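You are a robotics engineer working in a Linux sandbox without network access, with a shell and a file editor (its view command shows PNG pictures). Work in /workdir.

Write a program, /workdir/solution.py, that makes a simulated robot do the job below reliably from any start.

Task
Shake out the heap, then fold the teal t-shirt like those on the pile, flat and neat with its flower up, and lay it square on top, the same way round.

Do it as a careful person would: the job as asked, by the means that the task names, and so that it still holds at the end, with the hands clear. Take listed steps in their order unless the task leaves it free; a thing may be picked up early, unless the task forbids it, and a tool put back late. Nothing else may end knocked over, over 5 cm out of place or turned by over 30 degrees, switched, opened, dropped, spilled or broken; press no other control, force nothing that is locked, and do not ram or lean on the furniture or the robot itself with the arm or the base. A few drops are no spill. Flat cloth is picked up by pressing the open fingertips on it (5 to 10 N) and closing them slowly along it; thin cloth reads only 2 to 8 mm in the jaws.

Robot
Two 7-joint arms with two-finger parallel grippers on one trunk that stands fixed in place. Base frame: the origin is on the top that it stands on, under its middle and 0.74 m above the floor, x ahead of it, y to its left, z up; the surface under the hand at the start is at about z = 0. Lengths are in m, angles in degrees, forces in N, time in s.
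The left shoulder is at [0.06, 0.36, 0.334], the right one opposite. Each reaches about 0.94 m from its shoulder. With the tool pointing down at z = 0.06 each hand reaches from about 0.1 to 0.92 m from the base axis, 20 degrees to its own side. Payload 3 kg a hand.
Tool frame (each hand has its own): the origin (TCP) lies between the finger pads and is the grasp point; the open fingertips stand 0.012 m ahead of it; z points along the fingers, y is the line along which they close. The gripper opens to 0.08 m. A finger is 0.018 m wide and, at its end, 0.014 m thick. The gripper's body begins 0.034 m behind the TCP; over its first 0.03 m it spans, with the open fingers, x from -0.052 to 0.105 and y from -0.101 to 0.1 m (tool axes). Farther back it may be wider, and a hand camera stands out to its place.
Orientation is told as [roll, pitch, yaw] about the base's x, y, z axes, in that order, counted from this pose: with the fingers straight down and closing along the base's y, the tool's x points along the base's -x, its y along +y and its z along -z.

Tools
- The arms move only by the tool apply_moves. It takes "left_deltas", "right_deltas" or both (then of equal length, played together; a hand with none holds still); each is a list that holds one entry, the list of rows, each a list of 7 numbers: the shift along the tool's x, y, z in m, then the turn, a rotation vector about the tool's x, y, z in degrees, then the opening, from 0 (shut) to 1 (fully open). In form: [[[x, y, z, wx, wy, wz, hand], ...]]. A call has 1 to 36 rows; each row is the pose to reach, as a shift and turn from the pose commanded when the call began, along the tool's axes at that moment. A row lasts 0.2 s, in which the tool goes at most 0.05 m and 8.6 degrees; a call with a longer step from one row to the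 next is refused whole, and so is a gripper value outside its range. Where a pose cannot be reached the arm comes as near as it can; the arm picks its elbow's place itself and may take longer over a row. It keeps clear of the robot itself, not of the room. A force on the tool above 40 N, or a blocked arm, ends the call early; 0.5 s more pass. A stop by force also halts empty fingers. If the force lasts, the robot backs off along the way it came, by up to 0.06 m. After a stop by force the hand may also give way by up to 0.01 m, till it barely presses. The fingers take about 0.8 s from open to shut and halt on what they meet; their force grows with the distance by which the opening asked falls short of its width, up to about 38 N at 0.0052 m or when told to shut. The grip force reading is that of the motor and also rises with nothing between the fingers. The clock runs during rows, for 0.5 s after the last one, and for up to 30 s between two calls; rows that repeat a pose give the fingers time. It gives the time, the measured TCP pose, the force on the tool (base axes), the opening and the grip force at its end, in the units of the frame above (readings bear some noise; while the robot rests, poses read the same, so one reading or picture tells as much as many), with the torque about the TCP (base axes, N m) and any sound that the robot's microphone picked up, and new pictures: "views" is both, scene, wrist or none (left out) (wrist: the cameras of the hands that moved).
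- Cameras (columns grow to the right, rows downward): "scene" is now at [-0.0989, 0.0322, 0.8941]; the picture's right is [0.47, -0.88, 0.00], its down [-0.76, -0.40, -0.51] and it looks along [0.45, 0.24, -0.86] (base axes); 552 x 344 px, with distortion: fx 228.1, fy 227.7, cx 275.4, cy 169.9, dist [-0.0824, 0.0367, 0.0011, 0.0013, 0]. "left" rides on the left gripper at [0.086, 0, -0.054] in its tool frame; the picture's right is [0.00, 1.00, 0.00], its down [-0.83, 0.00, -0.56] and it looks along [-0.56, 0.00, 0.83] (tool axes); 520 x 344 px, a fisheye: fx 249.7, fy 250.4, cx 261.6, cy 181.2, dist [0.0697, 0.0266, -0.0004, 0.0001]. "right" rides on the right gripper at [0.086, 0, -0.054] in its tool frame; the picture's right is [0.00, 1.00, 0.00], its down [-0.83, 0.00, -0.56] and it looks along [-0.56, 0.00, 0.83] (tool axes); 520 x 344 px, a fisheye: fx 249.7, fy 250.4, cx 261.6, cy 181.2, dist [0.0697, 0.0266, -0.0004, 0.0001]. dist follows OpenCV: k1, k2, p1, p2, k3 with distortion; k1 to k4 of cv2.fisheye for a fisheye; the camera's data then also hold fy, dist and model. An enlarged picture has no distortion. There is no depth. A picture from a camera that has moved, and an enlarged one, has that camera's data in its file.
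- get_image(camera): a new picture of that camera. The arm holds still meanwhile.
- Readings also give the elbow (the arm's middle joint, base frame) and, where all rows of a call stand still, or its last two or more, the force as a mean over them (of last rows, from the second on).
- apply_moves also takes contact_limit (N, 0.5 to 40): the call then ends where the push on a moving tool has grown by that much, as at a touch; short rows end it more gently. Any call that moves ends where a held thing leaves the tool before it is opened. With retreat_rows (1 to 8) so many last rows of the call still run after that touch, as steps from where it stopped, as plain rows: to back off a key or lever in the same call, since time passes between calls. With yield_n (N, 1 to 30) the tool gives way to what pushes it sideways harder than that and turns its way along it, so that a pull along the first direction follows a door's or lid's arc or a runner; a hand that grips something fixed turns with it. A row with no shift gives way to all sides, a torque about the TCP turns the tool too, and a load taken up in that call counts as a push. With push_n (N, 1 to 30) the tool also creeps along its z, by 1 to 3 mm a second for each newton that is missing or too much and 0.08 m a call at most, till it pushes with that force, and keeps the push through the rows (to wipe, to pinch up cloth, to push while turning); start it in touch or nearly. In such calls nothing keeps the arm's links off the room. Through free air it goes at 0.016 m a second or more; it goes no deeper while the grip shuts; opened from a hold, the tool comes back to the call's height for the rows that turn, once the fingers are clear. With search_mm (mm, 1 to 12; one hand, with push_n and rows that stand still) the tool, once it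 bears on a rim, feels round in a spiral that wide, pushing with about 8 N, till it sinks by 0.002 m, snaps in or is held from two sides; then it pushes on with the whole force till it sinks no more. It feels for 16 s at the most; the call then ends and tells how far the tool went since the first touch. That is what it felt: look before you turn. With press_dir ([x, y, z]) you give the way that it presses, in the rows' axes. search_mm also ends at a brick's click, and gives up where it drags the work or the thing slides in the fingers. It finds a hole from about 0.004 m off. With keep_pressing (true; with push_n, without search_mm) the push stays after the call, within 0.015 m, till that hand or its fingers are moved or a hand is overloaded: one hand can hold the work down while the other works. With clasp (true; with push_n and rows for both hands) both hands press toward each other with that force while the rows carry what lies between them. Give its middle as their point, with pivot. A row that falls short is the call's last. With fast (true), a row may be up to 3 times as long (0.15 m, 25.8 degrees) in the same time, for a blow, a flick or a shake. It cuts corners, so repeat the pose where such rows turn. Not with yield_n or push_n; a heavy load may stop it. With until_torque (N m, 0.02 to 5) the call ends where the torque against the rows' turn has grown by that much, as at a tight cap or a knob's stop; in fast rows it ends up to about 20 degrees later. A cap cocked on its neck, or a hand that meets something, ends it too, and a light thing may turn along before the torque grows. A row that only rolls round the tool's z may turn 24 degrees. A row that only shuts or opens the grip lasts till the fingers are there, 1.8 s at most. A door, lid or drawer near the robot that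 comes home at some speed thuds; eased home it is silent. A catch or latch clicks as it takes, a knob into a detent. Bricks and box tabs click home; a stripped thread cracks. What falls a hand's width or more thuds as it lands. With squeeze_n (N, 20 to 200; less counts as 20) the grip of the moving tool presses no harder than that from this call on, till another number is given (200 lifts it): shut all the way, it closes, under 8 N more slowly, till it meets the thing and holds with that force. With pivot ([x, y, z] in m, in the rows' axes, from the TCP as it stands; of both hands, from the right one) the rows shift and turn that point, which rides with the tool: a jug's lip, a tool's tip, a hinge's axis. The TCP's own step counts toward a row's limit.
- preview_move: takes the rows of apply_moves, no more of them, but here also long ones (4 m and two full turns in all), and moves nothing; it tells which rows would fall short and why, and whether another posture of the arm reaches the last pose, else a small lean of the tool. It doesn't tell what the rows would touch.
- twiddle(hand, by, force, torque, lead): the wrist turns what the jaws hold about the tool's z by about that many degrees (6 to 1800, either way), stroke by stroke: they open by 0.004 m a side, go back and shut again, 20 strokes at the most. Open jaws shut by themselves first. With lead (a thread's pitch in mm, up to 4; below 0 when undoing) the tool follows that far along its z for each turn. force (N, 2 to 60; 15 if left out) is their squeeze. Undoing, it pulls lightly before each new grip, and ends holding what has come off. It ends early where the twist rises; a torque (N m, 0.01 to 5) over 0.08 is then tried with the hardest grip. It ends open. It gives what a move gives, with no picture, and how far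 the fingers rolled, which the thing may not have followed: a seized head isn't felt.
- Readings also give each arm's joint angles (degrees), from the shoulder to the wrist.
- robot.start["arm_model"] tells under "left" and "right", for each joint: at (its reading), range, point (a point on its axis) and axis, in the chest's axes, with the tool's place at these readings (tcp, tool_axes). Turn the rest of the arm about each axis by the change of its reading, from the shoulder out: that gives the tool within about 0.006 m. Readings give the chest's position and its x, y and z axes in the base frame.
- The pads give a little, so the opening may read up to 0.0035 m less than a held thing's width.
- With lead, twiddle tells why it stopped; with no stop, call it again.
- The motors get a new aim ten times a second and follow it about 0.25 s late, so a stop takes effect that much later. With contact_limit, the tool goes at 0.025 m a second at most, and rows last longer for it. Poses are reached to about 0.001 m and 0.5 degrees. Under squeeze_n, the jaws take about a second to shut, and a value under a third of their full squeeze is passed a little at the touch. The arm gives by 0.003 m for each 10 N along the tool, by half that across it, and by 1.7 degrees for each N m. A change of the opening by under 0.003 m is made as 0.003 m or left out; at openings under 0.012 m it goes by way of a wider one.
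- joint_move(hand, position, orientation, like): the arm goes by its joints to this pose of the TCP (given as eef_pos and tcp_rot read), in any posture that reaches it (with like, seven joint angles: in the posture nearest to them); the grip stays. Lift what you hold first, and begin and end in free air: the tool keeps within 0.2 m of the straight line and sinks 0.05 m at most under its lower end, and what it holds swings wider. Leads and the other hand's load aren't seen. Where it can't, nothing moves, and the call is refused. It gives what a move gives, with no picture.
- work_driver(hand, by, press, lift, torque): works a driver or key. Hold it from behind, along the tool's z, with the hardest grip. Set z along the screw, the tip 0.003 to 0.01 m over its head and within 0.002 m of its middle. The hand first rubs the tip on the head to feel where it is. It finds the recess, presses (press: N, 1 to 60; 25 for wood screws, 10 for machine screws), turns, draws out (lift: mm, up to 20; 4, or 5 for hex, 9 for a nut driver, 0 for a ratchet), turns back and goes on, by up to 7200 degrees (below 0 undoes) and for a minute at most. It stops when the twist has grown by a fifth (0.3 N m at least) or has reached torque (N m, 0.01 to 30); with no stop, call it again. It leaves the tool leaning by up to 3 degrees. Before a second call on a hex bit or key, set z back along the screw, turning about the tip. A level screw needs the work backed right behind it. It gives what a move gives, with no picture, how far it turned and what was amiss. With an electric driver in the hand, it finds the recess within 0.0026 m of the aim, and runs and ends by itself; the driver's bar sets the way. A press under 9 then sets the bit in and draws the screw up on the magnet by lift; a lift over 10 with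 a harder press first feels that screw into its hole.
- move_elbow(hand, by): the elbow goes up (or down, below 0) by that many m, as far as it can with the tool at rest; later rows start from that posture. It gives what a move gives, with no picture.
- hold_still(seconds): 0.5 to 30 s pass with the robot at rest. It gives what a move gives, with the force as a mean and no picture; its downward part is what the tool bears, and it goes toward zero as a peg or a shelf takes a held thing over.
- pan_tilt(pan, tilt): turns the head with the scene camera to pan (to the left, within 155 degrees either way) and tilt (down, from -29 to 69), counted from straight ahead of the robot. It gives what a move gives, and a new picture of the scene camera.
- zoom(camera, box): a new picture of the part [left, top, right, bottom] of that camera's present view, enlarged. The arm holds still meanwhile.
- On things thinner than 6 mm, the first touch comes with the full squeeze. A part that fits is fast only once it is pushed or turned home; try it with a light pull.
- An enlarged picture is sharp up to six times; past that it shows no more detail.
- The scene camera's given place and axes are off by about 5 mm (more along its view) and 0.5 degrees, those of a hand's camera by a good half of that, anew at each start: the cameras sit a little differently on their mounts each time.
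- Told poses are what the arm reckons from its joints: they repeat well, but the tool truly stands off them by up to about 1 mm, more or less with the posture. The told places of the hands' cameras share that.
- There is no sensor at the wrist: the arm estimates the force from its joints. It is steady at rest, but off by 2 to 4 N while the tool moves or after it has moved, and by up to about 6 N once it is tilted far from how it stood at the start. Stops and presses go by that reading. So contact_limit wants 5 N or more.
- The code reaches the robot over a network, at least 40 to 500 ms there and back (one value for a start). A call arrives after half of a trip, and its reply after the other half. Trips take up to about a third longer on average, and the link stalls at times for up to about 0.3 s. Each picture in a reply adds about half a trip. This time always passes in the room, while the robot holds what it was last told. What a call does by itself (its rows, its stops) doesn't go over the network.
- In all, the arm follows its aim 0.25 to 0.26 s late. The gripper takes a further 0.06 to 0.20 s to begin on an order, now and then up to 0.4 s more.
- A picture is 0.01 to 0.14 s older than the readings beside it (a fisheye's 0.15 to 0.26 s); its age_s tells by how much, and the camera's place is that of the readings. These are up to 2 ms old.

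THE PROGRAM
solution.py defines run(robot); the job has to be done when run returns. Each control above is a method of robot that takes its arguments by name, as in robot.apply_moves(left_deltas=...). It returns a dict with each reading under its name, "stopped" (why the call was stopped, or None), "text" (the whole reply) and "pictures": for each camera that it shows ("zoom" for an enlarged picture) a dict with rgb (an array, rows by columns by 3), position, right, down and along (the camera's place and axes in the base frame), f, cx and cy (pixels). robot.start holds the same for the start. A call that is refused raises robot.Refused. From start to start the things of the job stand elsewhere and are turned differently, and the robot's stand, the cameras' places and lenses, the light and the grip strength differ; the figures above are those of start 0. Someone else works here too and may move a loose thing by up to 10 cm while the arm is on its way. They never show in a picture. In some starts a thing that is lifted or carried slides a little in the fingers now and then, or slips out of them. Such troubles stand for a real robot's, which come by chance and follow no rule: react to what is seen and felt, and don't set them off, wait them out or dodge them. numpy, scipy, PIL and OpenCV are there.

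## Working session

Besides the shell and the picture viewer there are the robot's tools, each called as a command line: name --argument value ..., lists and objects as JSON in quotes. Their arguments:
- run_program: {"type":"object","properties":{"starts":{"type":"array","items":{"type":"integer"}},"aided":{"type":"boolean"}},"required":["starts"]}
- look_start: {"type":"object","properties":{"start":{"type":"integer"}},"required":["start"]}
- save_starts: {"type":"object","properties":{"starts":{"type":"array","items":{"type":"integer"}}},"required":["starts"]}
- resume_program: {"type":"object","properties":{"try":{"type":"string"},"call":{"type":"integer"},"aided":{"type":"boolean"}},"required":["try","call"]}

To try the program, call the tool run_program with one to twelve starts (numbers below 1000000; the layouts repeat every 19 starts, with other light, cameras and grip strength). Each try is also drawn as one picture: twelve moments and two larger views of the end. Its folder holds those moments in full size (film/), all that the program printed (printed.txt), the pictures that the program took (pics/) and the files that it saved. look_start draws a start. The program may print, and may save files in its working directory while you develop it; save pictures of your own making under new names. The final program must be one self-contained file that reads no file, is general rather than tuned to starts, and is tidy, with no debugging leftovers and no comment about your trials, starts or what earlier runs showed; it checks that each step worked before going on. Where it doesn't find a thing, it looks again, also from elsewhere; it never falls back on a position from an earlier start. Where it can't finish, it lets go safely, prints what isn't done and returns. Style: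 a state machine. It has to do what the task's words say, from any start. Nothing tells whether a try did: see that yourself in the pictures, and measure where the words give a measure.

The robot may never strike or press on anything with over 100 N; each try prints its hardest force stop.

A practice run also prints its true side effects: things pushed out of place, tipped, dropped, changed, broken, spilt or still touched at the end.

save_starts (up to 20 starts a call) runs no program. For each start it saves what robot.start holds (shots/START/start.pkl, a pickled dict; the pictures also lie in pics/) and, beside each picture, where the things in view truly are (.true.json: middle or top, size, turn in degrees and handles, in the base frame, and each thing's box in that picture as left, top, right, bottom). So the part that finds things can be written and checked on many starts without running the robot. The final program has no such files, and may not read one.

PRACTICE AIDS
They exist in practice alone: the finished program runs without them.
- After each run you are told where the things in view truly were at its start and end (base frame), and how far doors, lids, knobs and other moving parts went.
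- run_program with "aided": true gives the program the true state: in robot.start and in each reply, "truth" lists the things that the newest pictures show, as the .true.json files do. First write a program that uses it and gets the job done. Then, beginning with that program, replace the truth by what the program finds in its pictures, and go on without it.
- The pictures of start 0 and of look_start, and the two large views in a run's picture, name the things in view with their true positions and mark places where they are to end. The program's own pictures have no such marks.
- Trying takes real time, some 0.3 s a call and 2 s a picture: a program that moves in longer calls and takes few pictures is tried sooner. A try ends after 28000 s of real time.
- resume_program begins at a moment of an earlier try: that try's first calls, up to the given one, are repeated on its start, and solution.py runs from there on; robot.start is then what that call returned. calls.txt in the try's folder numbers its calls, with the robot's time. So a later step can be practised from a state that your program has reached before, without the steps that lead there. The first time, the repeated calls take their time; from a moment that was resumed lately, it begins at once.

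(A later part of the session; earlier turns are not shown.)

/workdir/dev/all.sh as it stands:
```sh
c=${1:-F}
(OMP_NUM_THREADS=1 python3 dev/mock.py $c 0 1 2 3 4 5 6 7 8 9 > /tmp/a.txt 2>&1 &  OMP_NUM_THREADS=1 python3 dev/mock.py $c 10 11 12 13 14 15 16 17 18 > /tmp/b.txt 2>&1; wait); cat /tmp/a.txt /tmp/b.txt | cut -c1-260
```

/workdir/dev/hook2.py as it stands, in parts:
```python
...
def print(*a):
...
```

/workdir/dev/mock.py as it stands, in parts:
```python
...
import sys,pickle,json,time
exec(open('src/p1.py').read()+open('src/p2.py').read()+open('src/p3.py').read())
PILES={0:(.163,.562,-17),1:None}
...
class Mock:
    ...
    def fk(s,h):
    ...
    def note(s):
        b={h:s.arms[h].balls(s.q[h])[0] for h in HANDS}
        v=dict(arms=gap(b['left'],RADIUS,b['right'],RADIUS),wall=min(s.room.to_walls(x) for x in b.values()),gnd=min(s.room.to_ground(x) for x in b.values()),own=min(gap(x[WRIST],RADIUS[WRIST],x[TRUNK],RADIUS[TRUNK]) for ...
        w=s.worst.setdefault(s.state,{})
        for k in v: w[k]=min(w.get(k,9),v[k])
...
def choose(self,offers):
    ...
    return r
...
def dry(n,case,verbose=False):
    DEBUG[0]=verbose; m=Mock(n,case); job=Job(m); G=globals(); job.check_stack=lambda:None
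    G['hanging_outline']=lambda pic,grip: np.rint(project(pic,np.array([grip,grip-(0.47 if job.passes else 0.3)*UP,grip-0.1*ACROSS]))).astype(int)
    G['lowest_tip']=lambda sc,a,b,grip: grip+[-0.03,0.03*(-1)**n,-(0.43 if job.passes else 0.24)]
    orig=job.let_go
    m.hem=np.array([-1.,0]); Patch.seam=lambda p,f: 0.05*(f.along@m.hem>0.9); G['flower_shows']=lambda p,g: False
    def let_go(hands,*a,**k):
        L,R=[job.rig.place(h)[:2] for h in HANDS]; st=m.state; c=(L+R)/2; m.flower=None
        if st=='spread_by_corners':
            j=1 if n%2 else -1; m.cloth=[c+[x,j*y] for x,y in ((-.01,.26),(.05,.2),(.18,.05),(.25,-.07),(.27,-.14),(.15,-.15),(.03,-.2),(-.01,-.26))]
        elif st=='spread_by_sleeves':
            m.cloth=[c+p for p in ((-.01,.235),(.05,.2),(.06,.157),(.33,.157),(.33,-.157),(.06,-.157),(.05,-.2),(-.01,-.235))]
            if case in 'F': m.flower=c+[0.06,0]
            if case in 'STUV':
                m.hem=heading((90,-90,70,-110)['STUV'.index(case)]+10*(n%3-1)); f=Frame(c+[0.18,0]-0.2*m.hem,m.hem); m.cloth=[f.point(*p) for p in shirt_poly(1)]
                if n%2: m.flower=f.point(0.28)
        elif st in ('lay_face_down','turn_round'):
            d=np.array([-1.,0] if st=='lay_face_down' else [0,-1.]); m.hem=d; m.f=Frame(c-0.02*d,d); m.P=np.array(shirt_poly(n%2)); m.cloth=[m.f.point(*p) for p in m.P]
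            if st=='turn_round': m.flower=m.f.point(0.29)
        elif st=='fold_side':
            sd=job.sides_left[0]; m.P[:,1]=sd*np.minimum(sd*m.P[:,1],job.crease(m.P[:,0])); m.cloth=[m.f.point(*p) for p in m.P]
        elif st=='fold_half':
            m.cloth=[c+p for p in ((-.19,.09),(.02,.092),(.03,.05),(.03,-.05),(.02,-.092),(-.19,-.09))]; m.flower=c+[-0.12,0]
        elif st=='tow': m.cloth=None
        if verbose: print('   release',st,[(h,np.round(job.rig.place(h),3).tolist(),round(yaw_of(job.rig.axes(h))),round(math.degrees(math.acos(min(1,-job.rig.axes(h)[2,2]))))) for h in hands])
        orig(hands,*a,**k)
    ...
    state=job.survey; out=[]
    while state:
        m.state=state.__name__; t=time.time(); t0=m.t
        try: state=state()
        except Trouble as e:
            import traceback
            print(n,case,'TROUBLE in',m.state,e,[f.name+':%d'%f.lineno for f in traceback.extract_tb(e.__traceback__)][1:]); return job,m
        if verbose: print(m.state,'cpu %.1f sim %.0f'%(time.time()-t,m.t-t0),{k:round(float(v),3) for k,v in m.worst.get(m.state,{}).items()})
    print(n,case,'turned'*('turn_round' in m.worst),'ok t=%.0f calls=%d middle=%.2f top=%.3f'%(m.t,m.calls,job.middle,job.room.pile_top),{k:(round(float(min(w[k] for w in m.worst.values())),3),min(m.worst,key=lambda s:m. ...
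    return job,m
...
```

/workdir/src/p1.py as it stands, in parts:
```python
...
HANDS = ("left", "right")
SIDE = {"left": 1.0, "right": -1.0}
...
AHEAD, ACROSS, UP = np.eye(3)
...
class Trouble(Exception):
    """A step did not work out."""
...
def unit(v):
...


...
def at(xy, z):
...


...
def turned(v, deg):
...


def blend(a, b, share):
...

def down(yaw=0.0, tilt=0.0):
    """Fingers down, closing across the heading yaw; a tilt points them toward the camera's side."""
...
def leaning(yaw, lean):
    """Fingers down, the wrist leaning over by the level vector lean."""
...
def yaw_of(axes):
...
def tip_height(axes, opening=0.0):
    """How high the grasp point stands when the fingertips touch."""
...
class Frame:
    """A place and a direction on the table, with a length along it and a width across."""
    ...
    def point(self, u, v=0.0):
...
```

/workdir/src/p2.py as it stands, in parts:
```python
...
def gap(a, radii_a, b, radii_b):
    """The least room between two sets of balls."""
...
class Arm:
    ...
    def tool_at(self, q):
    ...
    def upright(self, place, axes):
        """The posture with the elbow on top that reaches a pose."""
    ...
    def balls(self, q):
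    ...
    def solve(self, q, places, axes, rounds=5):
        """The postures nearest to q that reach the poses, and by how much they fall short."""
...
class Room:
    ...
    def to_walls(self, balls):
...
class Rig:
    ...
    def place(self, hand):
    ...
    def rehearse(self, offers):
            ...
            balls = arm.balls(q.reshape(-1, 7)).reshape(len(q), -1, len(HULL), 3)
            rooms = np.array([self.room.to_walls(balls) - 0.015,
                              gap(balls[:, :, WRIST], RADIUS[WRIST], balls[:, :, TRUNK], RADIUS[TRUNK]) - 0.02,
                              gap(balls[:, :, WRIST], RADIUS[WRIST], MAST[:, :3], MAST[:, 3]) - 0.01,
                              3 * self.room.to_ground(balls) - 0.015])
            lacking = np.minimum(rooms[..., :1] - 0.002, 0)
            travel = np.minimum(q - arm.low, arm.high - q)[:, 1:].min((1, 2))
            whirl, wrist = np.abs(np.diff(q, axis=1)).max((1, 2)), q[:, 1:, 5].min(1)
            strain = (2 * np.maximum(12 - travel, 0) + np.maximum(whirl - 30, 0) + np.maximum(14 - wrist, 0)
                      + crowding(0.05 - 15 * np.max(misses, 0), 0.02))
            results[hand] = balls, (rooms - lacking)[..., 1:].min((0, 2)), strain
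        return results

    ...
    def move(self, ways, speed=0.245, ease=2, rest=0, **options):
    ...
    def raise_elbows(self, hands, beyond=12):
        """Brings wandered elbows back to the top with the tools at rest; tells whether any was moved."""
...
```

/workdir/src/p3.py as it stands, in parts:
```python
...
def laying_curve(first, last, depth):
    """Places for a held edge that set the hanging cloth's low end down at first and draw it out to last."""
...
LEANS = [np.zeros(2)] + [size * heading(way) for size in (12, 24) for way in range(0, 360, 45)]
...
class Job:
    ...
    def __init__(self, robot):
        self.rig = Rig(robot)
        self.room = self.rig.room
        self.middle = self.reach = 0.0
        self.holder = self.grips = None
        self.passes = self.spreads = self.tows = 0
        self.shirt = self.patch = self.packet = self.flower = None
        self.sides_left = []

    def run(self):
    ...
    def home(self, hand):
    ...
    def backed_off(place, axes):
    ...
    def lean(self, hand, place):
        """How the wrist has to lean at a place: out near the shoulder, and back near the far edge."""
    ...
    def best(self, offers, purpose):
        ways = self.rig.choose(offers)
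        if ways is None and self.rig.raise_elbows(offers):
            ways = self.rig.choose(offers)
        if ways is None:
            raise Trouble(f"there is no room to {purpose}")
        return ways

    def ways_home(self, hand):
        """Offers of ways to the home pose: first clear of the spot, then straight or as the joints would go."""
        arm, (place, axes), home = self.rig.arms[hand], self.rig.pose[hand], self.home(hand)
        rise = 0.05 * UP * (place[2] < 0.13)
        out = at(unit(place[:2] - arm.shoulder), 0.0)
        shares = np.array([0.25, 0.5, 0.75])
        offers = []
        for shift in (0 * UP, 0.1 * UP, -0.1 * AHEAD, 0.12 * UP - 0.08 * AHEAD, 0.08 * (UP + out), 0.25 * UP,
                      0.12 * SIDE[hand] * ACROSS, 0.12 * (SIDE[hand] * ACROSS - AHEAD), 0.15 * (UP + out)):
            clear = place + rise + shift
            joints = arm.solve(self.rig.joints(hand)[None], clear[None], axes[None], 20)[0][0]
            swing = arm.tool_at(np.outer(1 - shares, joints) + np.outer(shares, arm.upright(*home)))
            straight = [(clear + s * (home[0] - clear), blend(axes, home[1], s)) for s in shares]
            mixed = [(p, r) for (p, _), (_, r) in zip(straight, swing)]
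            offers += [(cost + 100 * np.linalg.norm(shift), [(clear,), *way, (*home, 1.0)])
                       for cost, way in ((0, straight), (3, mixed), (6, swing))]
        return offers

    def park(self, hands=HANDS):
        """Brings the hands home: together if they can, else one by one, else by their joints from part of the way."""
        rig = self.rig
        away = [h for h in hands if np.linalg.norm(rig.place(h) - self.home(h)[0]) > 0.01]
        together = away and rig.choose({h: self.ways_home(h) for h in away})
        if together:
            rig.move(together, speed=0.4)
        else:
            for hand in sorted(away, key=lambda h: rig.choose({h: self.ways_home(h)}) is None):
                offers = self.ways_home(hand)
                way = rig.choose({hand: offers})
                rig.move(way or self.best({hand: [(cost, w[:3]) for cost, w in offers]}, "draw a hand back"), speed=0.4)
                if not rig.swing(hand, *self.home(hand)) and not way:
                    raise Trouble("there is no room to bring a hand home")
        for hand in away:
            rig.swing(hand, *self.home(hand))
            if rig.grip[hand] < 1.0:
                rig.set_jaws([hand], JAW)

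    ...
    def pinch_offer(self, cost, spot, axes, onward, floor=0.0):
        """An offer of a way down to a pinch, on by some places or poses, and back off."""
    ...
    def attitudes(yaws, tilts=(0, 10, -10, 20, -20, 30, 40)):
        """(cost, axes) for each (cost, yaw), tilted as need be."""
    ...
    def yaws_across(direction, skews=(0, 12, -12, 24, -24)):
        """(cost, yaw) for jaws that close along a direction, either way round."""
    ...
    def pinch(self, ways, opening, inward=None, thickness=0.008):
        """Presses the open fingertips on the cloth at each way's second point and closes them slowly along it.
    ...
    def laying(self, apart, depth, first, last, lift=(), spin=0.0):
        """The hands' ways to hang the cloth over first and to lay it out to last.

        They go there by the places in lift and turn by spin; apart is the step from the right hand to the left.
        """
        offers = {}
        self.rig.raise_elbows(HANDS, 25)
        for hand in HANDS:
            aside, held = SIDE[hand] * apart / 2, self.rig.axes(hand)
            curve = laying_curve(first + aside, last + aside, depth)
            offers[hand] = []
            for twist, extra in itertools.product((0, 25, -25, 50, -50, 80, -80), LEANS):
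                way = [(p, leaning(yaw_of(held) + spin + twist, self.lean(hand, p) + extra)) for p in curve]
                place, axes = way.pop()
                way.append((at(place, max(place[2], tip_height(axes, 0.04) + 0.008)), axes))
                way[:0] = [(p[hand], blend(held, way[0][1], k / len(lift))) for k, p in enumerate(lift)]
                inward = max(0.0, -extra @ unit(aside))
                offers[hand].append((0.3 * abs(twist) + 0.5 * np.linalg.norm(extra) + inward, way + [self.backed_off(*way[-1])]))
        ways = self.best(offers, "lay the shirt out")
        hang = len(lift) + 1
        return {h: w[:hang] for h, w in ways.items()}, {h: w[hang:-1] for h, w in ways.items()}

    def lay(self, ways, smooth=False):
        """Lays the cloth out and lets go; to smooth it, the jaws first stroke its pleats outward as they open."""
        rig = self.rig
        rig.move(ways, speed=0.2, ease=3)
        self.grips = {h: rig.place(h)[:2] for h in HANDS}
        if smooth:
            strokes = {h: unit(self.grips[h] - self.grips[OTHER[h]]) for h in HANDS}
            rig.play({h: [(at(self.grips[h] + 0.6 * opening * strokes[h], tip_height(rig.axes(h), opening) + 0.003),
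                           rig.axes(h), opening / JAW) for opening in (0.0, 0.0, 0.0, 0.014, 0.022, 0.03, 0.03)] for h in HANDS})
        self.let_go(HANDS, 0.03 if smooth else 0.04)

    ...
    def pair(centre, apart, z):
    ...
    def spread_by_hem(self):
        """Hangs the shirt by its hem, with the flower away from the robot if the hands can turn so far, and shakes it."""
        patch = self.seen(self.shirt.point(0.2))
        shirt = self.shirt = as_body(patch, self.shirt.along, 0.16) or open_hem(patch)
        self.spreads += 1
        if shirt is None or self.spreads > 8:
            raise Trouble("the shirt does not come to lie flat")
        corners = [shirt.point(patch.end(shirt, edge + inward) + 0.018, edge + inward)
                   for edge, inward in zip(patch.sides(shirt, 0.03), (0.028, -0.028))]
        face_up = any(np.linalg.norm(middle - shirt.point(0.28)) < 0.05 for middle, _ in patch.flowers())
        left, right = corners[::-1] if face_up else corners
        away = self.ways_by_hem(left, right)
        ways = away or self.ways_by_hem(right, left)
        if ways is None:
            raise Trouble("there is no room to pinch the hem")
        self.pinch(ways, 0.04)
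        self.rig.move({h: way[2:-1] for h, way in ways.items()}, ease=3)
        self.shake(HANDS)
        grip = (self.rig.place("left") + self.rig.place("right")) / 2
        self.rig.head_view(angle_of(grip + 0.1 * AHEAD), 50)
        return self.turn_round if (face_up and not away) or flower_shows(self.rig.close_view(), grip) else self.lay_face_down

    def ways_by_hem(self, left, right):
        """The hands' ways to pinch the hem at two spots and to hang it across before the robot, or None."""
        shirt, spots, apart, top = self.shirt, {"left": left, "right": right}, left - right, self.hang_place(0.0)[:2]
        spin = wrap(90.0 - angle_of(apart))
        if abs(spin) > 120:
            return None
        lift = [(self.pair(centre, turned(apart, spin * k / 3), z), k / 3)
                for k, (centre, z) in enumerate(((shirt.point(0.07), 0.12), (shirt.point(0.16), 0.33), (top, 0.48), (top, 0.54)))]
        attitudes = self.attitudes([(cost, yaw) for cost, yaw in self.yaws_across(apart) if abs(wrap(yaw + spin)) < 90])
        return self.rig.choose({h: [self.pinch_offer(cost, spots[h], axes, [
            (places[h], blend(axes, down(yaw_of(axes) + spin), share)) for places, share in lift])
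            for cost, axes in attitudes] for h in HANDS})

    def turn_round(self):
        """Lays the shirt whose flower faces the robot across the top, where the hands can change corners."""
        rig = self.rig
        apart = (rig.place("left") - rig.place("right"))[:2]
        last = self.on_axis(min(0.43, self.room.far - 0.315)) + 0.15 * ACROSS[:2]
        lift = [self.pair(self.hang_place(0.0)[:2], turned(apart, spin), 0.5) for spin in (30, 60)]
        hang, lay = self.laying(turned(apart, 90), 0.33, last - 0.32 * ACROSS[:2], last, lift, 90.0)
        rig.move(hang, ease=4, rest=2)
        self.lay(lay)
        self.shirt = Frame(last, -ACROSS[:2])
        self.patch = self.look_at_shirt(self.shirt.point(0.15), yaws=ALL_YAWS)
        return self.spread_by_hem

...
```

```bash
cd /workdir; python3 - <<'E'
def sub(f, a, b):
    s=open(f).read(); assert s.count(a)==1,(f,a,s.count(a)); open(f,'w').write(s.replace(a,b))
p1,p2,p3='src/p1.py','src/p2.py','src/p3.py'
s=open(p3).read()
a=s.index('        lift = [(self.pair(centre, turned(apart'); b=s.index('    def turn_round')
s=s[:a]+'''        lift = []
        for k, (centre, z) in enumerate(((shirt.point(0.07), 0.11), (shirt.point(0.16), 0.33), (top, 0.48), (top, 0.54))):
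            step = turned(apart, spin * k / 3)
            lift.append(self.pair((min(centre[0], self.room.far - 0.16 - abs(step[0]) / 2), centre[1]), step, z))
        offers = {h: [] for h in HANDS}
        for hand, (cost, axes) in itertools.product(HANDS, self.attitudes(self.yaws_across(apart, (0, 15, -15, 35, -35, 60, -60)))):
            yaw = yaw_of(axes) + spin
            if abs(yaw) < 135:
                poses = [(places[hand], blend(axes, down(np.clip(yaw, -75, 75)), k / 3)) for k, places in enumerate(lift)]
                offers[hand].append(self.pinch_offer(cost + max(0.0, abs(yaw) - 75), spots[hand], axes, poses))
        return self.rig.choose(offers)

'''+s[b:]
open(p3,'w').write(s)
sub(p3,'''        if ways is None:
            raise Trouble("there is no room to pinch the hem")
        self.pinch(ways, 0.04)
''','''        if ways is None:
            self.patch = patch
            return self.spread_by_sleeves
        self.pinch(ways, 0.04)
''')
sub(p3,'''        face_up = any(''','''        face_up = self.face_up or any(''')
sub(p3,'''        rig.move(ways, speed=0.2, ease=3)
        self.grips = {h: rig.place(h)[:2] for h in HANDS}
''','''        rig.move(ways, speed=0.2, ease=3)
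        self.grips, self.face_up = {h: rig.place(h)[:2] for h in HANDS}, False
''')
sub(p3,"        self.shirt = Frame(last, -ACROSS[:2])\n","        self.shirt, self.face_up = Frame(last, -ACROSS[:2]), True\n")
sub(p3,"        self.sides_left = []\n","        self.sides_left, self.face_up = [], False\n")
sub(p3,"last - 0.32 * ACROSS[:2]","last - 0.27 * ACROSS[:2]")
m='dev/mock.py'
sub(m,"            if case in 'STUV':\n","            m.hem=np.array([-1.,0])\n            if case in 'STUV' and not hasattr(m,'did'):\n                m.did=1\n")
sub(m,"'turned'*('turn_round' in m.worst),","'turned'*('turn_round' in m.worst),job.spreads,")
E
sh dev/all.sh F | grep -v elbow | cut -c1-200; (OMP_NUM_THREADS=1 python3 dev/mock.py STUV 0 1 8 15 > /tmp/a.txt 2>&1 &  OMP_NUM_THREADS=1 python3 dev/mock.py STUV 6 7 12 9 > /tmp/b.txt 2>&1; wait); cat /tmp/a.txt /tmp/b.txt | grep -v elbow | cut -c1-200
```

```text
0 F turned 4 ok t=256 calls=136 middle=0.00 top=0.041 {'arms': (0.026, 'fold_side'), 'wall': (0.022, 'fold_side'), 'gnd': (0.009, 'lay_face_down'), 'own': (0.049, 'turn_round'), 'miss': (-0.002, 'fold
1 F turned 4 ok t=254 calls=136 middle=0.00 top=0.040 {'arms': (0.044, 'fold_side'), 'wall': (0.023, 'fold_side'), 'gnd': (0.009, 'lay_face_down'), 'own': (0.049, 'turn_round'), 'miss': (-0.002, 'fold
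2 F turned 4 ok t=249 calls=131 middle=0.00 top=0.040 {'arms': (0.025, 'fold_side'), 'wall': (0.027, 'spread_by_hem'), 'gnd': (0.01, 'lay_face_down'), 'own': (0.047, 'fold_side'), 'miss': (-0.002, 'pa
3 F turned 4 ok t=249 calls=134 middle=0.00 top=0.040 {'arms': (0.023, 'fold_side'), 'wall': (0.027, 'spread_by_hem'), 'gnd': (0.009, 'lay_face_down'), 'own': (0.049, 'turn_round'), 'miss': (-0.002, '
4 F turned 4 ok t=274 calls=147 middle=0.00 top=0.041 {'arms': (0.026, 'fold_side'), 'wall': (0.009, 'fold_half'), 'gnd': (0.005, 'lay_face_down'), 'own': (0.044, 'turn_round'), 'miss': (-0.002, 'fold
5 F turned 4 ok t=249 calls=132 middle=0.00 top=0.040 {'arms': (0.044, 'fold_side'), 'wall': (0.023, 'fold_side'), 'gnd': (0.009, 'lay_face_down'), 'own': (0.049, 'turn_round'), 'miss': (-0.002, 'turn
6 F turned 4 ok t=275 calls=144 middle=-0.15 top=0.041 {'arms': (0.025, 'turn_round'), 'wall': (0.01, 'survey'), 'gnd': (0.003, 'lay_face_down'), 'own': (0.031, 'fold_side'), 'miss': (-0.002, 'fold_ha
7 F turned 4 ok t=277 calls=144 middle=-0.18 top=0.041 {'arms': (0.024, 'spread_by_hem'), 'wall': (0.016, 'survey'), 'gnd': (0.003, 'lay_face_down'), 'own': (0.06, 'tow'), 'miss': (-0.002, 'fold_half'
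8 F turned 4 ok t=255 calls=132 middle=0.00 top=0.041 {'arms': (0.026, 'fold_side'), 'wall': (-0.006, 'survey'), 'gnd': (0.005, 'fold_half'), 'own': (0.044, 'turn_round'), 'miss': (-0.002, 'fold_side'
9 F turned 4 ok t=259 calls=136 middle=-0.14 top=0.041 {'arms': (0.037, 'spread_by_hem'), 'wall': (-0.14, 'lay_face_down'), 'gnd': (0.002, 'lay_face_down'), 'own': (0.041, 'tow'), 'miss': (-0.002, 'fo
10 F turned 4 ok t=278 calls=146 middle=-0.20 top=0.041 {'arms': (0.028, 'fold_side'), 'wall': (0.011, 'survey'), 'gnd': (0.003, 'lay_face_down'), 'own': (0.04, 'fold_side'), 'miss': (-0.002, 'spread_
11 F turned 4 ok t=246 calls=133 middle=0.00 top=0.041 {'arms': (0.023, 'fold_side'), 'wall': (0.027, 'spread_by_hem'), 'gnd': (0.009, 'lay_face_down'), 'own': (0.049, 'turn_round'), 'miss': (-0.002, 
12 F turned 4 ok t=265 calls=139 middle=-0.15 top=0.040 {'arms': (0.033, 'fold_side'), 'wall': (0.023, 'fold_side'), 'gnd': (0.005, 'fold_side'), 'own': (0.046, 'tow'), 'miss': (-0.002, 'fold_half')}
13 F turned 4 ok t=256 calls=136 middle=0.00 top=0.040 {'arms': (0.044, 'fold_side'), 'wall': (0.023, 'fold_side'), 'gnd': (0.01, 'lay_face_down'), 'own': (0.049, 'turn_round'), 'miss': (-0.002, 'fold
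14 F turned 4 ok t=268 calls=140 middle=-0.16 top=0.041 {'arms': (0.023, 'spread_by_hem'), 'wall': (0.015, 'survey'), 'gnd': (0.005, 'fold_side'), 'own': (0.036, 'tow'), 'miss': (-0.002, 'fold_half')}
15 F turned 4 ok t=272 calls=147 middle=0.00 top=0.040 {'arms': (0.032, 'spread_by_hem'), 'wall': (0.016, 'fold_half'), 'gnd': (-0.003, 'lay_face_down'), 'own': (0.039, 'tow'), 'miss': (-0.002, 'tow')
16 F TROUBLE in turn_round there is no room to lay the shirt out ['turn_round:1316', 'laying:1019', 'best:867']
17 F turned 4 ok t=248 calls=132 middle=0.00 top=0.041 {'arms': (0.037, 'fold_half'), 'wall': (0.016, 'fold_half'), 'gnd': (0.005, 'lay_face_down'), 'own': (0.041, 'fold_half'), 'miss': (-0.002, 'fold
18 F turned 4 ok t=256 calls=137 middle=0.00 top=0.041 {'arms': (0.026, 'fold_side'), 'wall': (0.022, 'fold_side'), 'gnd': (0.009, 'lay_face_down'), 'own': (0.049, 'turn_round'), 'miss': (-0.002, 'fol
0 S  3 ok t=222 calls=118 middle=0.00 top=0.041 {'arms': (0.037, 'spread_by_hem'), 'wall': (0.022, 'fold_side'), 'gnd': (0.009, 'lay_face_down'), 'own': (0.05, 'spread_by_hem'), 'miss': (-0.002, 'fold
0 T  3 ok t=213 calls=116 middle=0.00 top=0.041 {'arms': (0.03, 'fold_side'), 'wall': (0.022, 'fold_side'), 'gnd': (0.009, 'lay_face_down'), 'own': (0.097, 'fold_side'), 'miss': (-0.002, 'fold_half')}
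0 U  3 ok t=218 calls=116 middle=0.00 top=0.041 {'arms': (0.039, 'fold_side'), 'wall': (0.022, 'fold_side'), 'gnd': (0.009, 'lay_face_down'), 'own': (0.075, 'fold_side'), 'miss': (-0.002, 'fold_side')
0 V  3 ok t=218 calls=116 middle=0.00 top=0.041 {'arms': (0.039, 'fold_side'), 'wall': (0.022, 'fold_side'), 'gnd': (0.009, 'lay_face_down'), 'own': (0.075, 'fold_side'), 'miss': (-0.002, 'fold_side')
1 S  3 ok t=212 calls=117 middle=0.00 top=0.040 {'arms': (0.045, 'fold_side'), 'wall': (0.023, 'fold_side'), 'gnd': (0.003, 'lay_face_down'), 'own': (0.106, 'tow'), 'miss': (-0.002, 'fold_half')}
1 T  3 ok t=215 calls=117 middle=0.00 top=0.040 {'arms': (0.045, 'spread_by_hem'), 'wall': (0.022, 'spread_by_hem'), 'gnd': (0.002, 'lay_face_down'), 'own': (0.101, 'tow'), 'miss': (-0.002, 'fold_half
1 U  3 ok t=209 calls=116 middle=0.00 top=0.040 {'arms': (0.045, 'spread_by_hem'), 'wall': (0.023, 'fold_side'), 'gnd': (0.009, 'lay_face_down'), 'own': (0.118, 'spread_by_sleeves'), 'miss': (-0.002, 
1 V  3 ok t=220 calls=119 middle=0.00 top=0.040 {'arms': (0.038, 'spread_by_hem'), 'wall': (0.023, 'fold_side'), 'gnd': (0.007, 'lay_face_down'), 'own': (0.101, 'tow'), 'miss': (-0.002, 'fold_half')}
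8 S TROUBLE in spread_by_sleeves there is no room to pinch the sleeves ['spread_by_sleeves:1262', 'best:867']
8 T  3 ok t=226 calls=118 middle=0.00 top=0.041 {'arms': (0.022, 'spread_by_hem'), 'wall': (-0.006, 'survey'), 'gnd': (-0.003, 'lay_face_down'), 'own': (0.04, 'fold_half'), 'miss': (-0.002, 'fold_side
8 U  3 ok t=226 calls=118 middle=0.00 top=0.041 {'arms': (0.023, 'spread_by_hem'), 'wall': (-0.006, 'survey'), 'gnd': (0.002, 'lay_face_down'), 'own': (0.043, 'spread_by_hem'), 'miss': (-0.002, 'fold_
8 V TROUBLE in spread_by_sleeves there is no room to pinch the sleeves ['spread_by_sleeves:1262', 'best:867']
15 S  3 ok t=240 calls=131 middle=0.00 top=0.040 {'arms': (0.028, 'spread_by_hem'), 'wall': (0.016, 'fold_half'), 'gnd': (0.002, 'lay_face_down'), 'own': (0.039, 'fold_half'), 'miss': (-0.002, 'fold_s
15 T TROUBLE in spread_by_sleeves there is no room to pinch the sleeves ['spread_by_sleeves:1262', 'best:867']
15 U  3 ok t=237 calls=131 middle=0.00 top=0.040 {'arms': (0.037, 'fold_half'), 'wall': (0.01, 'fold_half'), 'gnd': (0.005, 'lay_face_down'), 'own': (0.039, 'tow'), 'miss': (-0.002, 'tow')}
15 V TROUBLE in spread_by_sleeves there is no room to pinch the sleeves ['spread_by_sleeves:1262', 'best:867']
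6 S  3 ok t=232 calls=122 middle=-0.15 top=0.041 {'arms': (0.032, 'fold_side'), 'wall': (0.01, 'survey'), 'gnd': (0.004, 'fold_side'), 'own': (0.034, 'fold_side'), 'miss': (-0.002, 'fold_half')}
6 T  3 ok t=241 calls=127 middle=-0.15 top=0.041 {'arms': (0.032, 'fold_side'), 'wall': (0.01, 'survey'), 'gnd': (0.004, 'fold_side'), 'own': (0.034, 'fold_side'), 'miss': (-0.002, 'fold_half')}
6 U  3 ok t=232 calls=122 middle=-0.15 top=0.041 {'arms': (0.027, 'fold_side'), 'wall': (0.01, 'survey'), 'gnd': (0.009, 'lay_face_down'), 'own': (0.013, 'fold_side'), 'miss': (-0.002, 'fold_half')}
6 V  3 ok t=234 calls=123 middle=-0.15 top=0.041 {'arms': (0.034, 'fold_side'), 'wall': (0.01, 'survey'), 'gnd': (0.005, 'lay_face_down'), 'own': (0.02, 'fold_side'), 'miss': (-0.002, 'lay_face_down')
7 S  3 ok t=235 calls=122 middle=-0.19 top=0.041 {'arms': (0.037, 'spread_by_hem'), 'wall': (0.016, 'survey'), 'gnd': (0.005, 'lay_face_down'), 'own': (0.045, 'fold_side'), 'miss': (-0.002, 'fold_side
7 T  3 ok t=242 calls=127 middle=-0.18 top=0.041 {'arms': (0.022, 'spread_by_hem'), 'wall': (0.016, 'survey'), 'gnd': (0.003, 'lay_face_down'), 'own': (0.045, 'fold_side'), 'miss': (-0.002, 'spread_by
7 U  3 ok t=244 calls=128 middle=-0.18 top=0.041 {'arms': (0.036, 'spread_by_hem'), 'wall': (0.016, 'survey'), 'gnd': (0.009, 'lay_face_down'), 'own': (0.046, 'fold_side'), 'miss': (-0.002, 'fold_half
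7 V  3 ok t=242 calls=126 middle=-0.18 top=0.041 {'arms': (0.025, 'spread_by_hem'), 'wall': (0.016, 'survey'), 'gnd': (0.003, 'lay_face_down'), 'own': (0.06, 'tow'), 'miss': (-0.002, 'fold_half')}
12 S  3 ok t=224 calls=116 middle=-0.15 top=0.040 {'arms': (0.039, 'fold_side'), 'wall': (0.022, 'fold_side'), 'gnd': (0.005, 'fold_side'), 'own': (0.04, 'tow'), 'miss': (-0.002, 'fold_half')}
12 T  3 ok t=235 calls=123 middle=-0.15 top=0.040 {'arms': (0.035, 'spread_by_hem'), 'wall': (0.023, 'fold_side'), 'gnd': (0.005, 'lay_face_down'), 'own': (0.047, 'fold_side'), 'miss': (-0.002, 'fold_
12 U  3 ok t=226 calls=119 middle=-0.15 top=0.040 {'arms': (0.033, 'fold_side'), 'wall': (0.023, 'fold_side'), 'gnd': (0.003, 'fold_side'), 'own': (0.027, 'fold_side'), 'miss': (-0.002, 'fold_half')}
12 V  3 ok t=229 calls=120 middle=-0.15 top=0.040 {'arms': (0.033, 'fold_side'), 'wall': (0.023, 'fold_side'), 'gnd': (0.005, 'lay_face_down'), 'own': (0.05, 'tow'), 'miss': (-0.002, 'fold_half')}
9 S  3 ok t=235 calls=124 middle=-0.14 top=0.041 {'arms': (0.04, 'spread_by_hem'), 'wall': (0.023, 'fold_side'), 'gnd': (0.009, 'lay_face_down'), 'own': (0.041, 'tow'), 'miss': (-0.002, 'fold_half')}
9 T  3 ok t=228 calls=121 middle=-0.14 top=0.041 {'arms': (0.032, 'spread_by_hem'), 'wall': (0.023, 'fold_side'), 'gnd': (0.009, 'lay_face_down'), 'own': (0.041, 'tow'), 'miss': (-0.002, 'fold_half')}
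9 U  3 ok t=230 calls=123 middle=-0.14 top=0.041 {'arms': (0.045, 'spread_by_hem'), 'wall': (0.023, 'fold_side'), 'gnd': (0.009, 'lay_face_down'), 'own': (0.041, 'tow'), 'miss': (-0.002, 'fold_half')}
9 V turned 4 ok t=271 calls=141 middle=-0.14 top=0.041 {'arms': (0.039, 'spread_by_hem'), 'wall': (-0.14, 'lay_face_down'), 'gnd': (0.006, 'spread_by_hem'), 'own': (0.041, 'tow'), 'miss': (-0.002, 'fo
```

```bash
cd /workdir; cat > /tmp/d.py <<'E'
import sys; sys.argv=['x','F']
src=open('dev/mock.py').read().split("if __name__")[0]; exec(src)
_n=Mock.note
def note(s):
    _n(s)
    if s.state=='lay_face_down': print({h:(s.q[h][0].round().astype(int).tolist(),s.fk(h)[0].round(2).tolist(),round(float(s.room.to_walls(s.arms[h].balls(s.q[h])[0])),3)) for h in HANDS})
Mock.note=note
dry(9,'F')
E
OMP_NUM_THREADS=1 python3 /tmp/d.py | cut -c1-200; OMP_NUM_THREADS=1 python3 dev/mock.py Fv 16 2>&1 | tail -8 | cut -c1-330
```

```text
{'left': ([55, -5, -11, 94, -1, 91, 45], [0.44, -0.01, 0.54], 0.084), 'right': ([10, -28, 3, 116, 2, 93, -3], [0.44, -0.27, 0.54], 0.249)}
{'left': ([56, -8, -10, 99, -1, 89, 47], [0.42, -0.01, 0.53], 0.084), 'right': ([10, -30, 2, 119, 3, 95, -3], [0.42, -0.27, 0.53], 0.258)}
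{'left': ([57, -12, -8, 105, -2, 87, 50], [0.39, -0.01, 0.52], 0.083), 'right': ([11, -33, 2, 122, 5, 99, -3], [0.39, -0.27, 0.52], 0.272)}
{'left': ([59, -17, -5, 113, -2, 85, 54], [0.34, -0.01, 0.5], 0.064), 'right': ([11, -37, 1, 127, 8, 104, -2], [0.34, -0.27, 0.5], 0.29)}
{'left': ([60, -22, -3, 120, -1, 82, 58], [0.3, -0.01, 0.48], 0.047), 'right': ([12, -41, 0, 132, 11, 108, -2], [0.3, -0.27, 0.48], 0.309)}
{'left': ([61, -25, -1, 124, 0, 81, 61], [0.27, -0.01, 0.47], 0.036), 'right': ([12, -45, 0, 136, 13, 111, -1], [0.27, -0.27, 0.47], 0.324)}
{'left': ([62, -27, 1, 127, 0, 80, 63], [0.25, -0.01, 0.46], 0.028), 'right': ([12, -47, 0, 139, 14, 114, -1], [0.25, -0.27, 0.46], 0.334)}
{'left': ([63, -28, 2, 128, 1, 80, 64], [0.24, -0.01, 0.46], 0.025), 'right': ([12, -48, 0, 141, 15, 115, 0], [0.24, -0.27, 0.46], 0.34)}
{'left': ([63, -28, 2, 128, 1, 80, 64], [0.24, -0.01, 0.46], 0.025), 'right': ([12, -48, 0, 141, 15, 115, 0], [0.24, -0.27, 0.46], 0.34)}
{'left': ([63, -28, 2, 128, 1, 80, 64], [0.24, -0.01, 0.46], 0.025), 'right': ([12, -48, 0, 141, 15, 115, 0], [0.24, -0.27, 0.46], 0.34)}
{'left': ([62, -28, 1, 130, 1, 78, 63], [0.24, -0.01, 0.44], 0.026), 'right': ([12, -49, -1, 142, 15, 113, -1], [0.24, -0.27, 0.44], 0.338)}
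{'left': ([62, -27, 1, 133, 0, 74, 63], [0.25, -0.01, 0.42], 0.029), 'right': ([12, -49, -1, 146, 15, 108, -2], [0.25, -0.27, 0.42], 0.335)}
{'left': ([61, -24, -1, 135, 0, 69, 61], [0.27, -0.01, 0.39], 0.038), 'right': ([11, -48, -2, 150, 15, 100, -5], [0.27, -0.27, 0.39], 0.326)}
{'left': ([60, -21, -2, 137, -1, 64, 59], [0.29, -0.01, 0.36], 0.05), 'right': ([11, -46, -3, 154, 16, 91, -8], [0.29, -0.27, 0.36], 0.318)}
{'left': ([59, -17, -4, 137, -1, 60, 56], [0.32, -0.01, 0.33], 0.065), 'right': ([11, -42, -3, 156, 17, 81, -11], [0.32, -0.27, 0.33], 0.308)}
{'left': ([58, -13, -6, 137, -2, 56, 53], [0.34, -0.01, 0.31], 0.082), 'right': ([11, -38, -4, 158, 19, 72, -15], [0.34, -0.27, 0.31], 0.298)}
{'left': ([57, -8, -8, 136, -1, 52, 51], [0.37, -0.01, 0.28], 0.086), 'right': ([12, -33, -5, 159, 21, 62, -19], [0.37, -0.27, 0.28], 0.283)}
{'left': ([57, -2, -9, 134, -1, 48, 48], [0.4, -0.01, 0.25], 0.085), 'right': ([13, -27, -7, 160, 25, 52, -24], [0.4, -0.27, 0.25], 0.251)}
{'left': ([55, 3, -11, 132, 1, 45, 44], [0.43, -0.01, 0.23], 0.084), 'right': ([16, -21, -9, 159, 31, 42, -31], [0.43, -0.27, 0.23], 0.22)}
{'left': ([54, 9, -11, 129, 1, 41, 42], [0.45, -0.01, 0.2], 0.082), 'right': ([18, -12, -11, 155, 37, 38, -37], [0.45, -0.27, 0.2], 0.189)}
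{'left': ([53, 14, -12, 127, 2, 38, 40], [0.48, -0.01, 0.17], 0.081), 'right': ([20, -4, -12, 151, 43, 34, -43], [0.48, -0.27, 0.17], 0.16)}
{'left': ([52, 20, -12, 123, 3, 35, 38], [0.51, -0.01, 0.15], 0.08), 'right': ([21, 4, -12, 146, 50, 32, -49], [0.51, -0.27, 0.15], 0.133)}
{'left': ([50, 26, -12, 119, 4, 32, 36], [0.54, -0.01, 0.12], 0.078), 'right': ([21, 12, -12, 141, 56, 31, -55], [0.54, -0.27, 0.12], 0.106)}
{'left': ([49, 31, -12, 115, 4, 29, 35], [0.57, -0.01, 0.1], 0.077), 'right': ([19, 19, -10, 135, 62, 29, -61], [0.57, -0.27, 0.1], 0.083)}
{'left': ([50, 37, -15, 112, 2, 21, 37], [0.6, -0.01, 0.07], 0.078), 'right': ([17, 25, -7, 130, 74, 25, -72], [0.6, -0.27, 0.07], 0.067)}
{'left': ([51, 43, -18, 109, 0, 14, 40], [0.63, -0.01, 0.05], 0.061), 'right': ([14, 31, -3, 123, 86, 21, -85], [0.63, -0.27, 0.05], 0.059)}
{'left': ([52, 48, -20, 106, -1, 10, 42], [0.65, -0.01, 0.03], 0.049), 'right': ([12, 35, -2, 119, 95, 19, -94], [0.65, -0.27, 0.04], 0.048)}
{'left': ([53, 50, -21, 104, -1, 8, 43], [0.65, -0.01, 0.03], 0.044), 'right': ([12, 37, -1, 116, 100, 19, -99], [0.65, -0.27, 0.03], 0.043)}
{'left': ([53, 51, -21, 103, -1, 8, 43], [0.65, -0.01, 0.02], 0.045), 'right': ([12, 38, -1, 115, 101, 19, -101], [0.65, -0.27, 0.02], 0.043)}
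{'left': ([53, 51, -21, 103, -1, 8, 43], [0.65, -0.01, 0.02], 0.045), 'right': ([12, 38, -1, 115, 101, 19, -101], [0.65, -0.27, 0.02], 0.043)}
{'left': ([53, 51, -21, 103, -1, 8, 43], [0.65, -0.01, 0.02], 0.045), 'right': ([12, 38, -1, 115, 101, 19, -101], [0.65, -0.27, 0.02], 0.043)}
{'left': ([52, 51, -21, 105, -1, 7, 42], [0.65, 0.0, 0.02], 0.045), 'right': ([11, 38, -2, 116, 101, 20, -101], [0.65, -0.27, 0.02], 0.044)}
{'left': ([52, 51, -21, 105, -1, 7, 42], [0.65, 0.01, 0.02], 0.045), 'right': ([11, 38, -2, 116, 100, 20, -101], [0.65, -0.28, 0.02], 0.045)}
{'left': ([51, 50, -21, 106, -1, 6, 42], [0.65, 0.01, 0.02], 0.045), 'right': ([11, 38, -2, 116, 100, 21, -101], [0.65, -0.28, 0.02], 0.045)}
{'left': ([51, 50, -21, 106, -1, 6, 42], [0.65, 0.01, 0.02], 0.045), 'right': ([11, 38, -2, 116, 100, 21, -101], [0.65, -0.28, 0.02], 0.045)}
{'left': ([52, 49, -21, 108, -1, 6, 42], [0.65, 0.01, 0.03], 0.049), 'right': ([10, 36, -2, 118, 99, 21, -100], [0.65, -0.29, 0.03], 0.048)}
{'left': ([55, 42, -23, 113, -2, 8, 42], [0.63, 0.01, 0.06], 0.057), 'right': ([10, 29, -3, 124, 95, 21, -98], [0.63, -0.3, 0.07], 0.05)}
{'left': ([57, 39, -25, 115, -2, 8, 42], [0.63, 0.01, 0.08], 0.062), 'right': ([9, 26, -4, 126, 93, 22, -96], [0.63, -0.31, 0.08], 0.047)}
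{'left': ([60, 34, -28, 124, -4, 5, 43], [0.6, 0.04, 0.09], 0.086), 'right': ([10, 24, -4, 127, 91, 22, -94], [0.63, -0.31, 0.09], 0.042)}
{'left': ([68, 25, -37, 139, -7, 0, 43], [0.55, 0.09, 0.11], 0.095), 'right': ([10, 21, -4, 129, 87, 22, -90], [0.63, -0.31, 0.11], 0.035)}
{'left': ([84, 15, -56, 151, -12, 0, 44], [0.5, 0.14, 0.14], 0.095), 'right': ([11, 16, -6, 132, 80, 22, -82], [0.62, -0.32, 0.14], 0.041)}
{'left': ([94, -13, -75, 151, -53, 22, 65], [0.48, 0.17, 0.19], 0.034), 'right': ([13, 3, -12, 142, 52, 22, -57], [0.57, -0.36, 0.19], 0.093)}
{'left': ([82, -33, -64, 152, -54, 44, 60], [0.47, 0.21, 0.24], -0.068), 'right': ([10, -10, -16, 148, 22, 30, -33], [0.53, -0.4, 0.24], 0.157)}
{'left': ([75, -45, -56, 151, -47, 60, 52], [0.45, 0.25, 0.29], -0.114), 'right': ([3, -21, -16, 149, 5, 44, -20], [0.49, -0.44, 0.29], 0.225)}
{'left': ([71, -52, -50, 147, -41, 74, 46], [0.43, 0.28, 0.34], -0.135), 'right': ([-3, -28, -14, 146, -4, 59, -15], [0.44, -0.48, 0.34], 0.263)}
{'left': ([70, -54, -48, 144, -38, 81, 44], [0.42, 0.3, 0.36], -0.14), 'right': ([-5, -31, -14, 144, -8, 66, -14], [0.42, -0.5, 0.36], 0.275)}
9 F turned 4 ok t=259 calls=136 middle=-0.14 top=0.041 {'arms': (0.037, 'spread_by_hem'), 'wall': (-0.14, 'lay_face_down'), 'gnd': (0.002, 'lay_face_down'), 'own': (0.041, 'tow'), 'miss': (-0.002, 'fo
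   why arms [0.048, 0.048, 0.056, 0.052, 0.047, 0.047, 0.051, 0.052, 0.036, 0.027, 0.014, 0.013, 0.012, 0.023, 0.052, 0.064, 0.086, 0.103, 0.117, 0.131, 0.142, 0.143, 0.141, 0.155, 0.167] (np.int64(17), np.int64(11)) [ 0.2  -0.32  0.4 ] [ 0.63 -0.38  0.38]
   elbow right turn_round
   why unreachable 74
   why left ok 35 / 119 best 0.057 cost 7.5 {'wall': (0.055, 0), 'own': (0.208, 24), 'mast': (0.118, 22), 'gnd': (0.096, 22)} of 25 [ 0.338 -0.127  0.5  ]
   why unreachable 0
   why right ok 100 / 119 best 0.088 cost 38.485281374173155 {'wall': (0.088, 19), 'own': (0.212, 16), 'mast': (0.327, 22), 'gnd': (0.13, 22)} of 25 [ 0.562 -0.256  0.5  ]
   why arms [0.048, 0.048, 0.063, 0.06, 0.058, 0.055, 0.057, 0.061, 0.044, 0.035, 0.021, 0.016, 0.015, 0.025, 0.051, 0.069, 0.084, 0.098, 0.11, 0.121, 0.131, 0.138, 0.144, 0.15, 0.156] (np.int64(17), np.int64(11)) [ 0.2  -0.32  0.4 ] [ 0.63 -0.38  0.38]
16 F TROUBLE in turn_round there is no room to lay the shirt out ['turn_round:1316', 'laying:1019', 'best:867']
```

```bash
cd /workdir; python3 - <<'E'
def sub(f, a, b):
    s=open(f).read(); assert s.count(a)==1,(f,a,s.count(a)); open(f,'w').write(s.replace(a,b))
p1,p2,p3='src/p1.py','src/p2.py','src/p3.py'
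s=open(p3).read()
a=s.index('        offers = {}\n        self.rig.raise_elbows(HANDS, 25)'); b=s.index('    def lay(self')
s=s[:a]+'''        self.rig.raise_elbows(HANDS, 25)
        for stretch in (1.0, 0.8, 0.6):
            offers = {h: [] for h in HANDS}
            for hand, twist, extra in itertools.product(HANDS, (0, 25, -25, 50, -50, 80, -80), LEANS):
                aside, held = SIDE[hand] * apart / 2, self.rig.axes(hand)
                way = [(p, leaning(yaw_of(held) + spin + twist, self.lean(hand, p) + extra))
                       for p in laying_curve(last + stretch * (first - last) + aside, last + aside, depth)]
                place, axes = way.pop()
                way.append((at(place, max(place[2], tip_height(axes, 0.04) + 0.008)), axes))
                way[:0] = [(p[hand], blend(held, way[0][1], k / len(lift))) for k, p in enumerate(lift)]
                cost = 0.3 * abs(twist) + 0.5 * np.linalg.norm(extra) + max(0.0, -extra @ unit(aside))
                offers[hand].append((cost, way + [self.backed_off(*way[-1])]))
            if ways := self.rig.choose(offers):
                return {h: w[:len(lift) + 1] for h, w in ways.items()}, {h: w[len(lift) + 1:-1] for h, w in ways.items()}
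        raise Trouble("there is no room to lay the shirt out")

'''+s[b:]
a=s.index('        offers = []\n        for shift in (0 * UP'); b=s.index('    def park(')
s=s[:a]+'''        offers = []
        for shift, righted in itertools.product((
                0 * UP, 0.1 * UP, -0.1 * AHEAD, 0.12 * UP - 0.08 * AHEAD, 0.08 * (UP + out), 0.25 * UP, 0.12 * SIDE[hand] * ACROSS,
                0.12 * (SIDE[hand] * ACROSS - AHEAD), 0.15 * (UP + out)), (0.0, 0.7)[:1 + (-0.97 < axes[2, 2] < -0.6)]):
            clear = place + rise + shift, blend(axes, down(yaw_of(axes)), righted)
            joints = arm.solve(self.rig.joints(hand)[None], clear[0][None], clear[1][None], 20)[0][0]
            swing = arm.tool_at(np.outer(1 - shares, joints) + np.outer(shares, arm.upright(*home)))
            straight = [(clear[0] + s * (home[0] - clear[0]), blend(clear[1], home[1], s)) for s in shares]
            mixed = [(p, r) for (p, _), (_, r) in zip(straight, swing)]
            offers += [(cost + 100 * np.linalg.norm(shift), [clear, *way, (*home, 1.0)])
                       for cost, way in ((0, straight), (3, mixed), (6, swing))]
        return offers

'''+s[b:]
open(p3,'w').write(s)
sub(p2,"np.maximum(14 - wrist, 0)\n","0.25 * np.maximum(15 - wrist, 0) ** 2\n")
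m='dev/mock.py'
sub(m,"own=min(gap(","q6=min(q[0,5] for q in s.q.values()),own=min(gap(")
sub(m,"('arms','wall','gnd','own','miss')","('arms','wall','q6','gnd','own')")
E
sh dev/all.sh F | grep -v elbow | cut -c1-200
```

```text
0 F turned 4 ok t=257 calls=137 middle=0.00 top=0.041 {'arms': (0.026, 'fold_side'), 'wall': (0.022, 'fold_side'), 'q6': (5.031, 'spread_by_hem'), 'gnd': (0.009, 'lay_face_down'), 'own': (0.042, 'turn
1 F turned 4 ok t=254 calls=136 middle=0.00 top=0.040 {'arms': (0.044, 'fold_side'), 'wall': (0.023, 'fold_side'), 'q6': (8.106, 'spread_by_hem'), 'gnd': (0.009, 'lay_face_down'), 'own': (0.042, 'turn
2 F turned 4 ok t=246 calls=130 middle=0.00 top=0.040 {'arms': (0.028, 'fold_side'), 'wall': (0.027, 'spread_by_hem'), 'q6': (9.0, 'survey'), 'gnd': (0.01, 'lay_face_down'), 'own': (0.042, 'turn_round
3 F turned 4 ok t=253 calls=135 middle=0.00 top=0.040 {'arms': (0.022, 'fold_side'), 'wall': (0.027, 'spread_by_hem'), 'q6': (8.083, 'spread_by_hem'), 'gnd': (0.009, 'lay_face_down'), 'own': (0.042, '
4 F turned 4 ok t=272 calls=146 middle=0.00 top=0.041 {'arms': (0.027, 'fold_side'), 'wall': (0.014, 'fold_half'), 'q6': (6.446, 'spread_by_hem'), 'gnd': (0.005, 'lay_face_down'), 'own': (0.039, 'fold
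5 F turned 4 ok t=248 calls=132 middle=0.00 top=0.040 {'arms': (0.044, 'fold_side'), 'wall': (0.023, 'fold_side'), 'q6': (8.141, 'spread_by_hem'), 'gnd': (0.009, 'lay_face_down'), 'own': (0.042, 'turn
6 F turned 4 ok t=275 calls=144 middle=-0.15 top=0.041 {'arms': (0.025, 'turn_round'), 'wall': (0.01, 'survey'), 'q6': (4.379, 'turn_round'), 'gnd': (0.003, 'lay_face_down'), 'own': (0.031, 'fold_side
7 F turned 4 ok t=267 calls=137 middle=-0.18 top=0.041 {'arms': (0.039, 'spread_by_hem'), 'wall': (0.016, 'survey'), 'q6': (1.344, 'lay_face_down'), 'gnd': (0.003, 'lay_face_down'), 'own': (0.04, 'fol
8 F turned 4 ok t=256 calls=133 middle=0.00 top=0.041 {'arms': (0.026, 'fold_side'), 'wall': (-0.006, 'survey'), 'q6': (7.566, 'spread_by_hem'), 'gnd': (0.005, 'lay_face_down'), 'own': (0.04, 'fold_ha
9 F turned 4 ok t=261 calls=138 middle=-0.14 top=0.041 {'arms': (0.034, 'spread_by_hem'), 'wall': (0.022, 'lay_face_down'), 'q6': (7.351, 'fold_side'), 'gnd': (0.002, 'lay_face_down'), 'own': (0.041, 
10 F turned 4 ok t=274 calls=143 middle=-0.20 top=0.041 {'arms': (0.032, 'turn_round'), 'wall': (-0.039, 'spread_by_corners'), 'q6': (6.359, 'fold_side'), 'gnd': (0.003, 'lay_face_down'), 'own': (0.03
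11 F turned 4 ok t=250 calls=134 middle=0.00 top=0.041 {'arms': (0.023, 'fold_side'), 'wall': (0.027, 'spread_by_hem'), 'q6': (8.14, 'spread_by_hem'), 'gnd': (0.009, 'lay_face_down'), 'own': (0.042, '
12 F TROUBLE in lay_face_down there is no room for a move ['lay_face_down:1329', 'lay:1032', 'let_go:136', 'let_go:1000', 'park:895', 'move:729']
13 F turned 4 ok t=255 calls=136 middle=0.00 top=0.040 {'arms': (0.044, 'fold_side'), 'wall': (0.023, 'fold_side'), 'q6': (8.13, 'spread_by_hem'), 'gnd': (0.01, 'lay_face_down'), 'own': (0.042, 'turn_
14 F turned 4 ok t=261 calls=136 middle=-0.16 top=0.041 {'arms': (0.023, 'spread_by_hem'), 'wall': (0.015, 'survey'), 'q6': (4.992, 'turn_round'), 'gnd': (0.005, 'fold_side'), 'own': (0.05, 'tow')}
15 F turned 4 ok t=274 calls=148 middle=0.00 top=0.040 {'arms': (0.032, 'spread_by_hem'), 'wall': (0.01, 'fold_half'), 'q6': (7.619, 'spread_by_hem'), 'gnd': (-0.003, 'lay_face_down'), 'own': (0.039, 
16 F turned 4 ok t=270 calls=142 middle=-0.19 top=0.040 {'arms': (0.022, 'turn_round'), 'wall': (0.019, 'survey'), 'q6': (7.255, 'turn_round'), 'gnd': (0.003, 'lay_face_down'), 'own': (0.022, 'fold_si
17 F turned 4 ok t=256 calls=136 middle=0.00 top=0.041 {'arms': (0.035, 'fold_side'), 'wall': (0.016, 'fold_half'), 'q6': (2.398, 'fold_side'), 'gnd': (0.005, 'lay_face_down'), 'own': (0.039, 'fold_ha
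18 F turned 4 ok t=257 calls=138 middle=0.00 top=0.041 {'arms': (0.026, 'fold_side'), 'wall': (0.022, 'fold_side'), 'q6': (5.016, 'spread_by_hem'), 'gnd': (0.009, 'lay_face_down'), 'own': (0.042, 'tur
```

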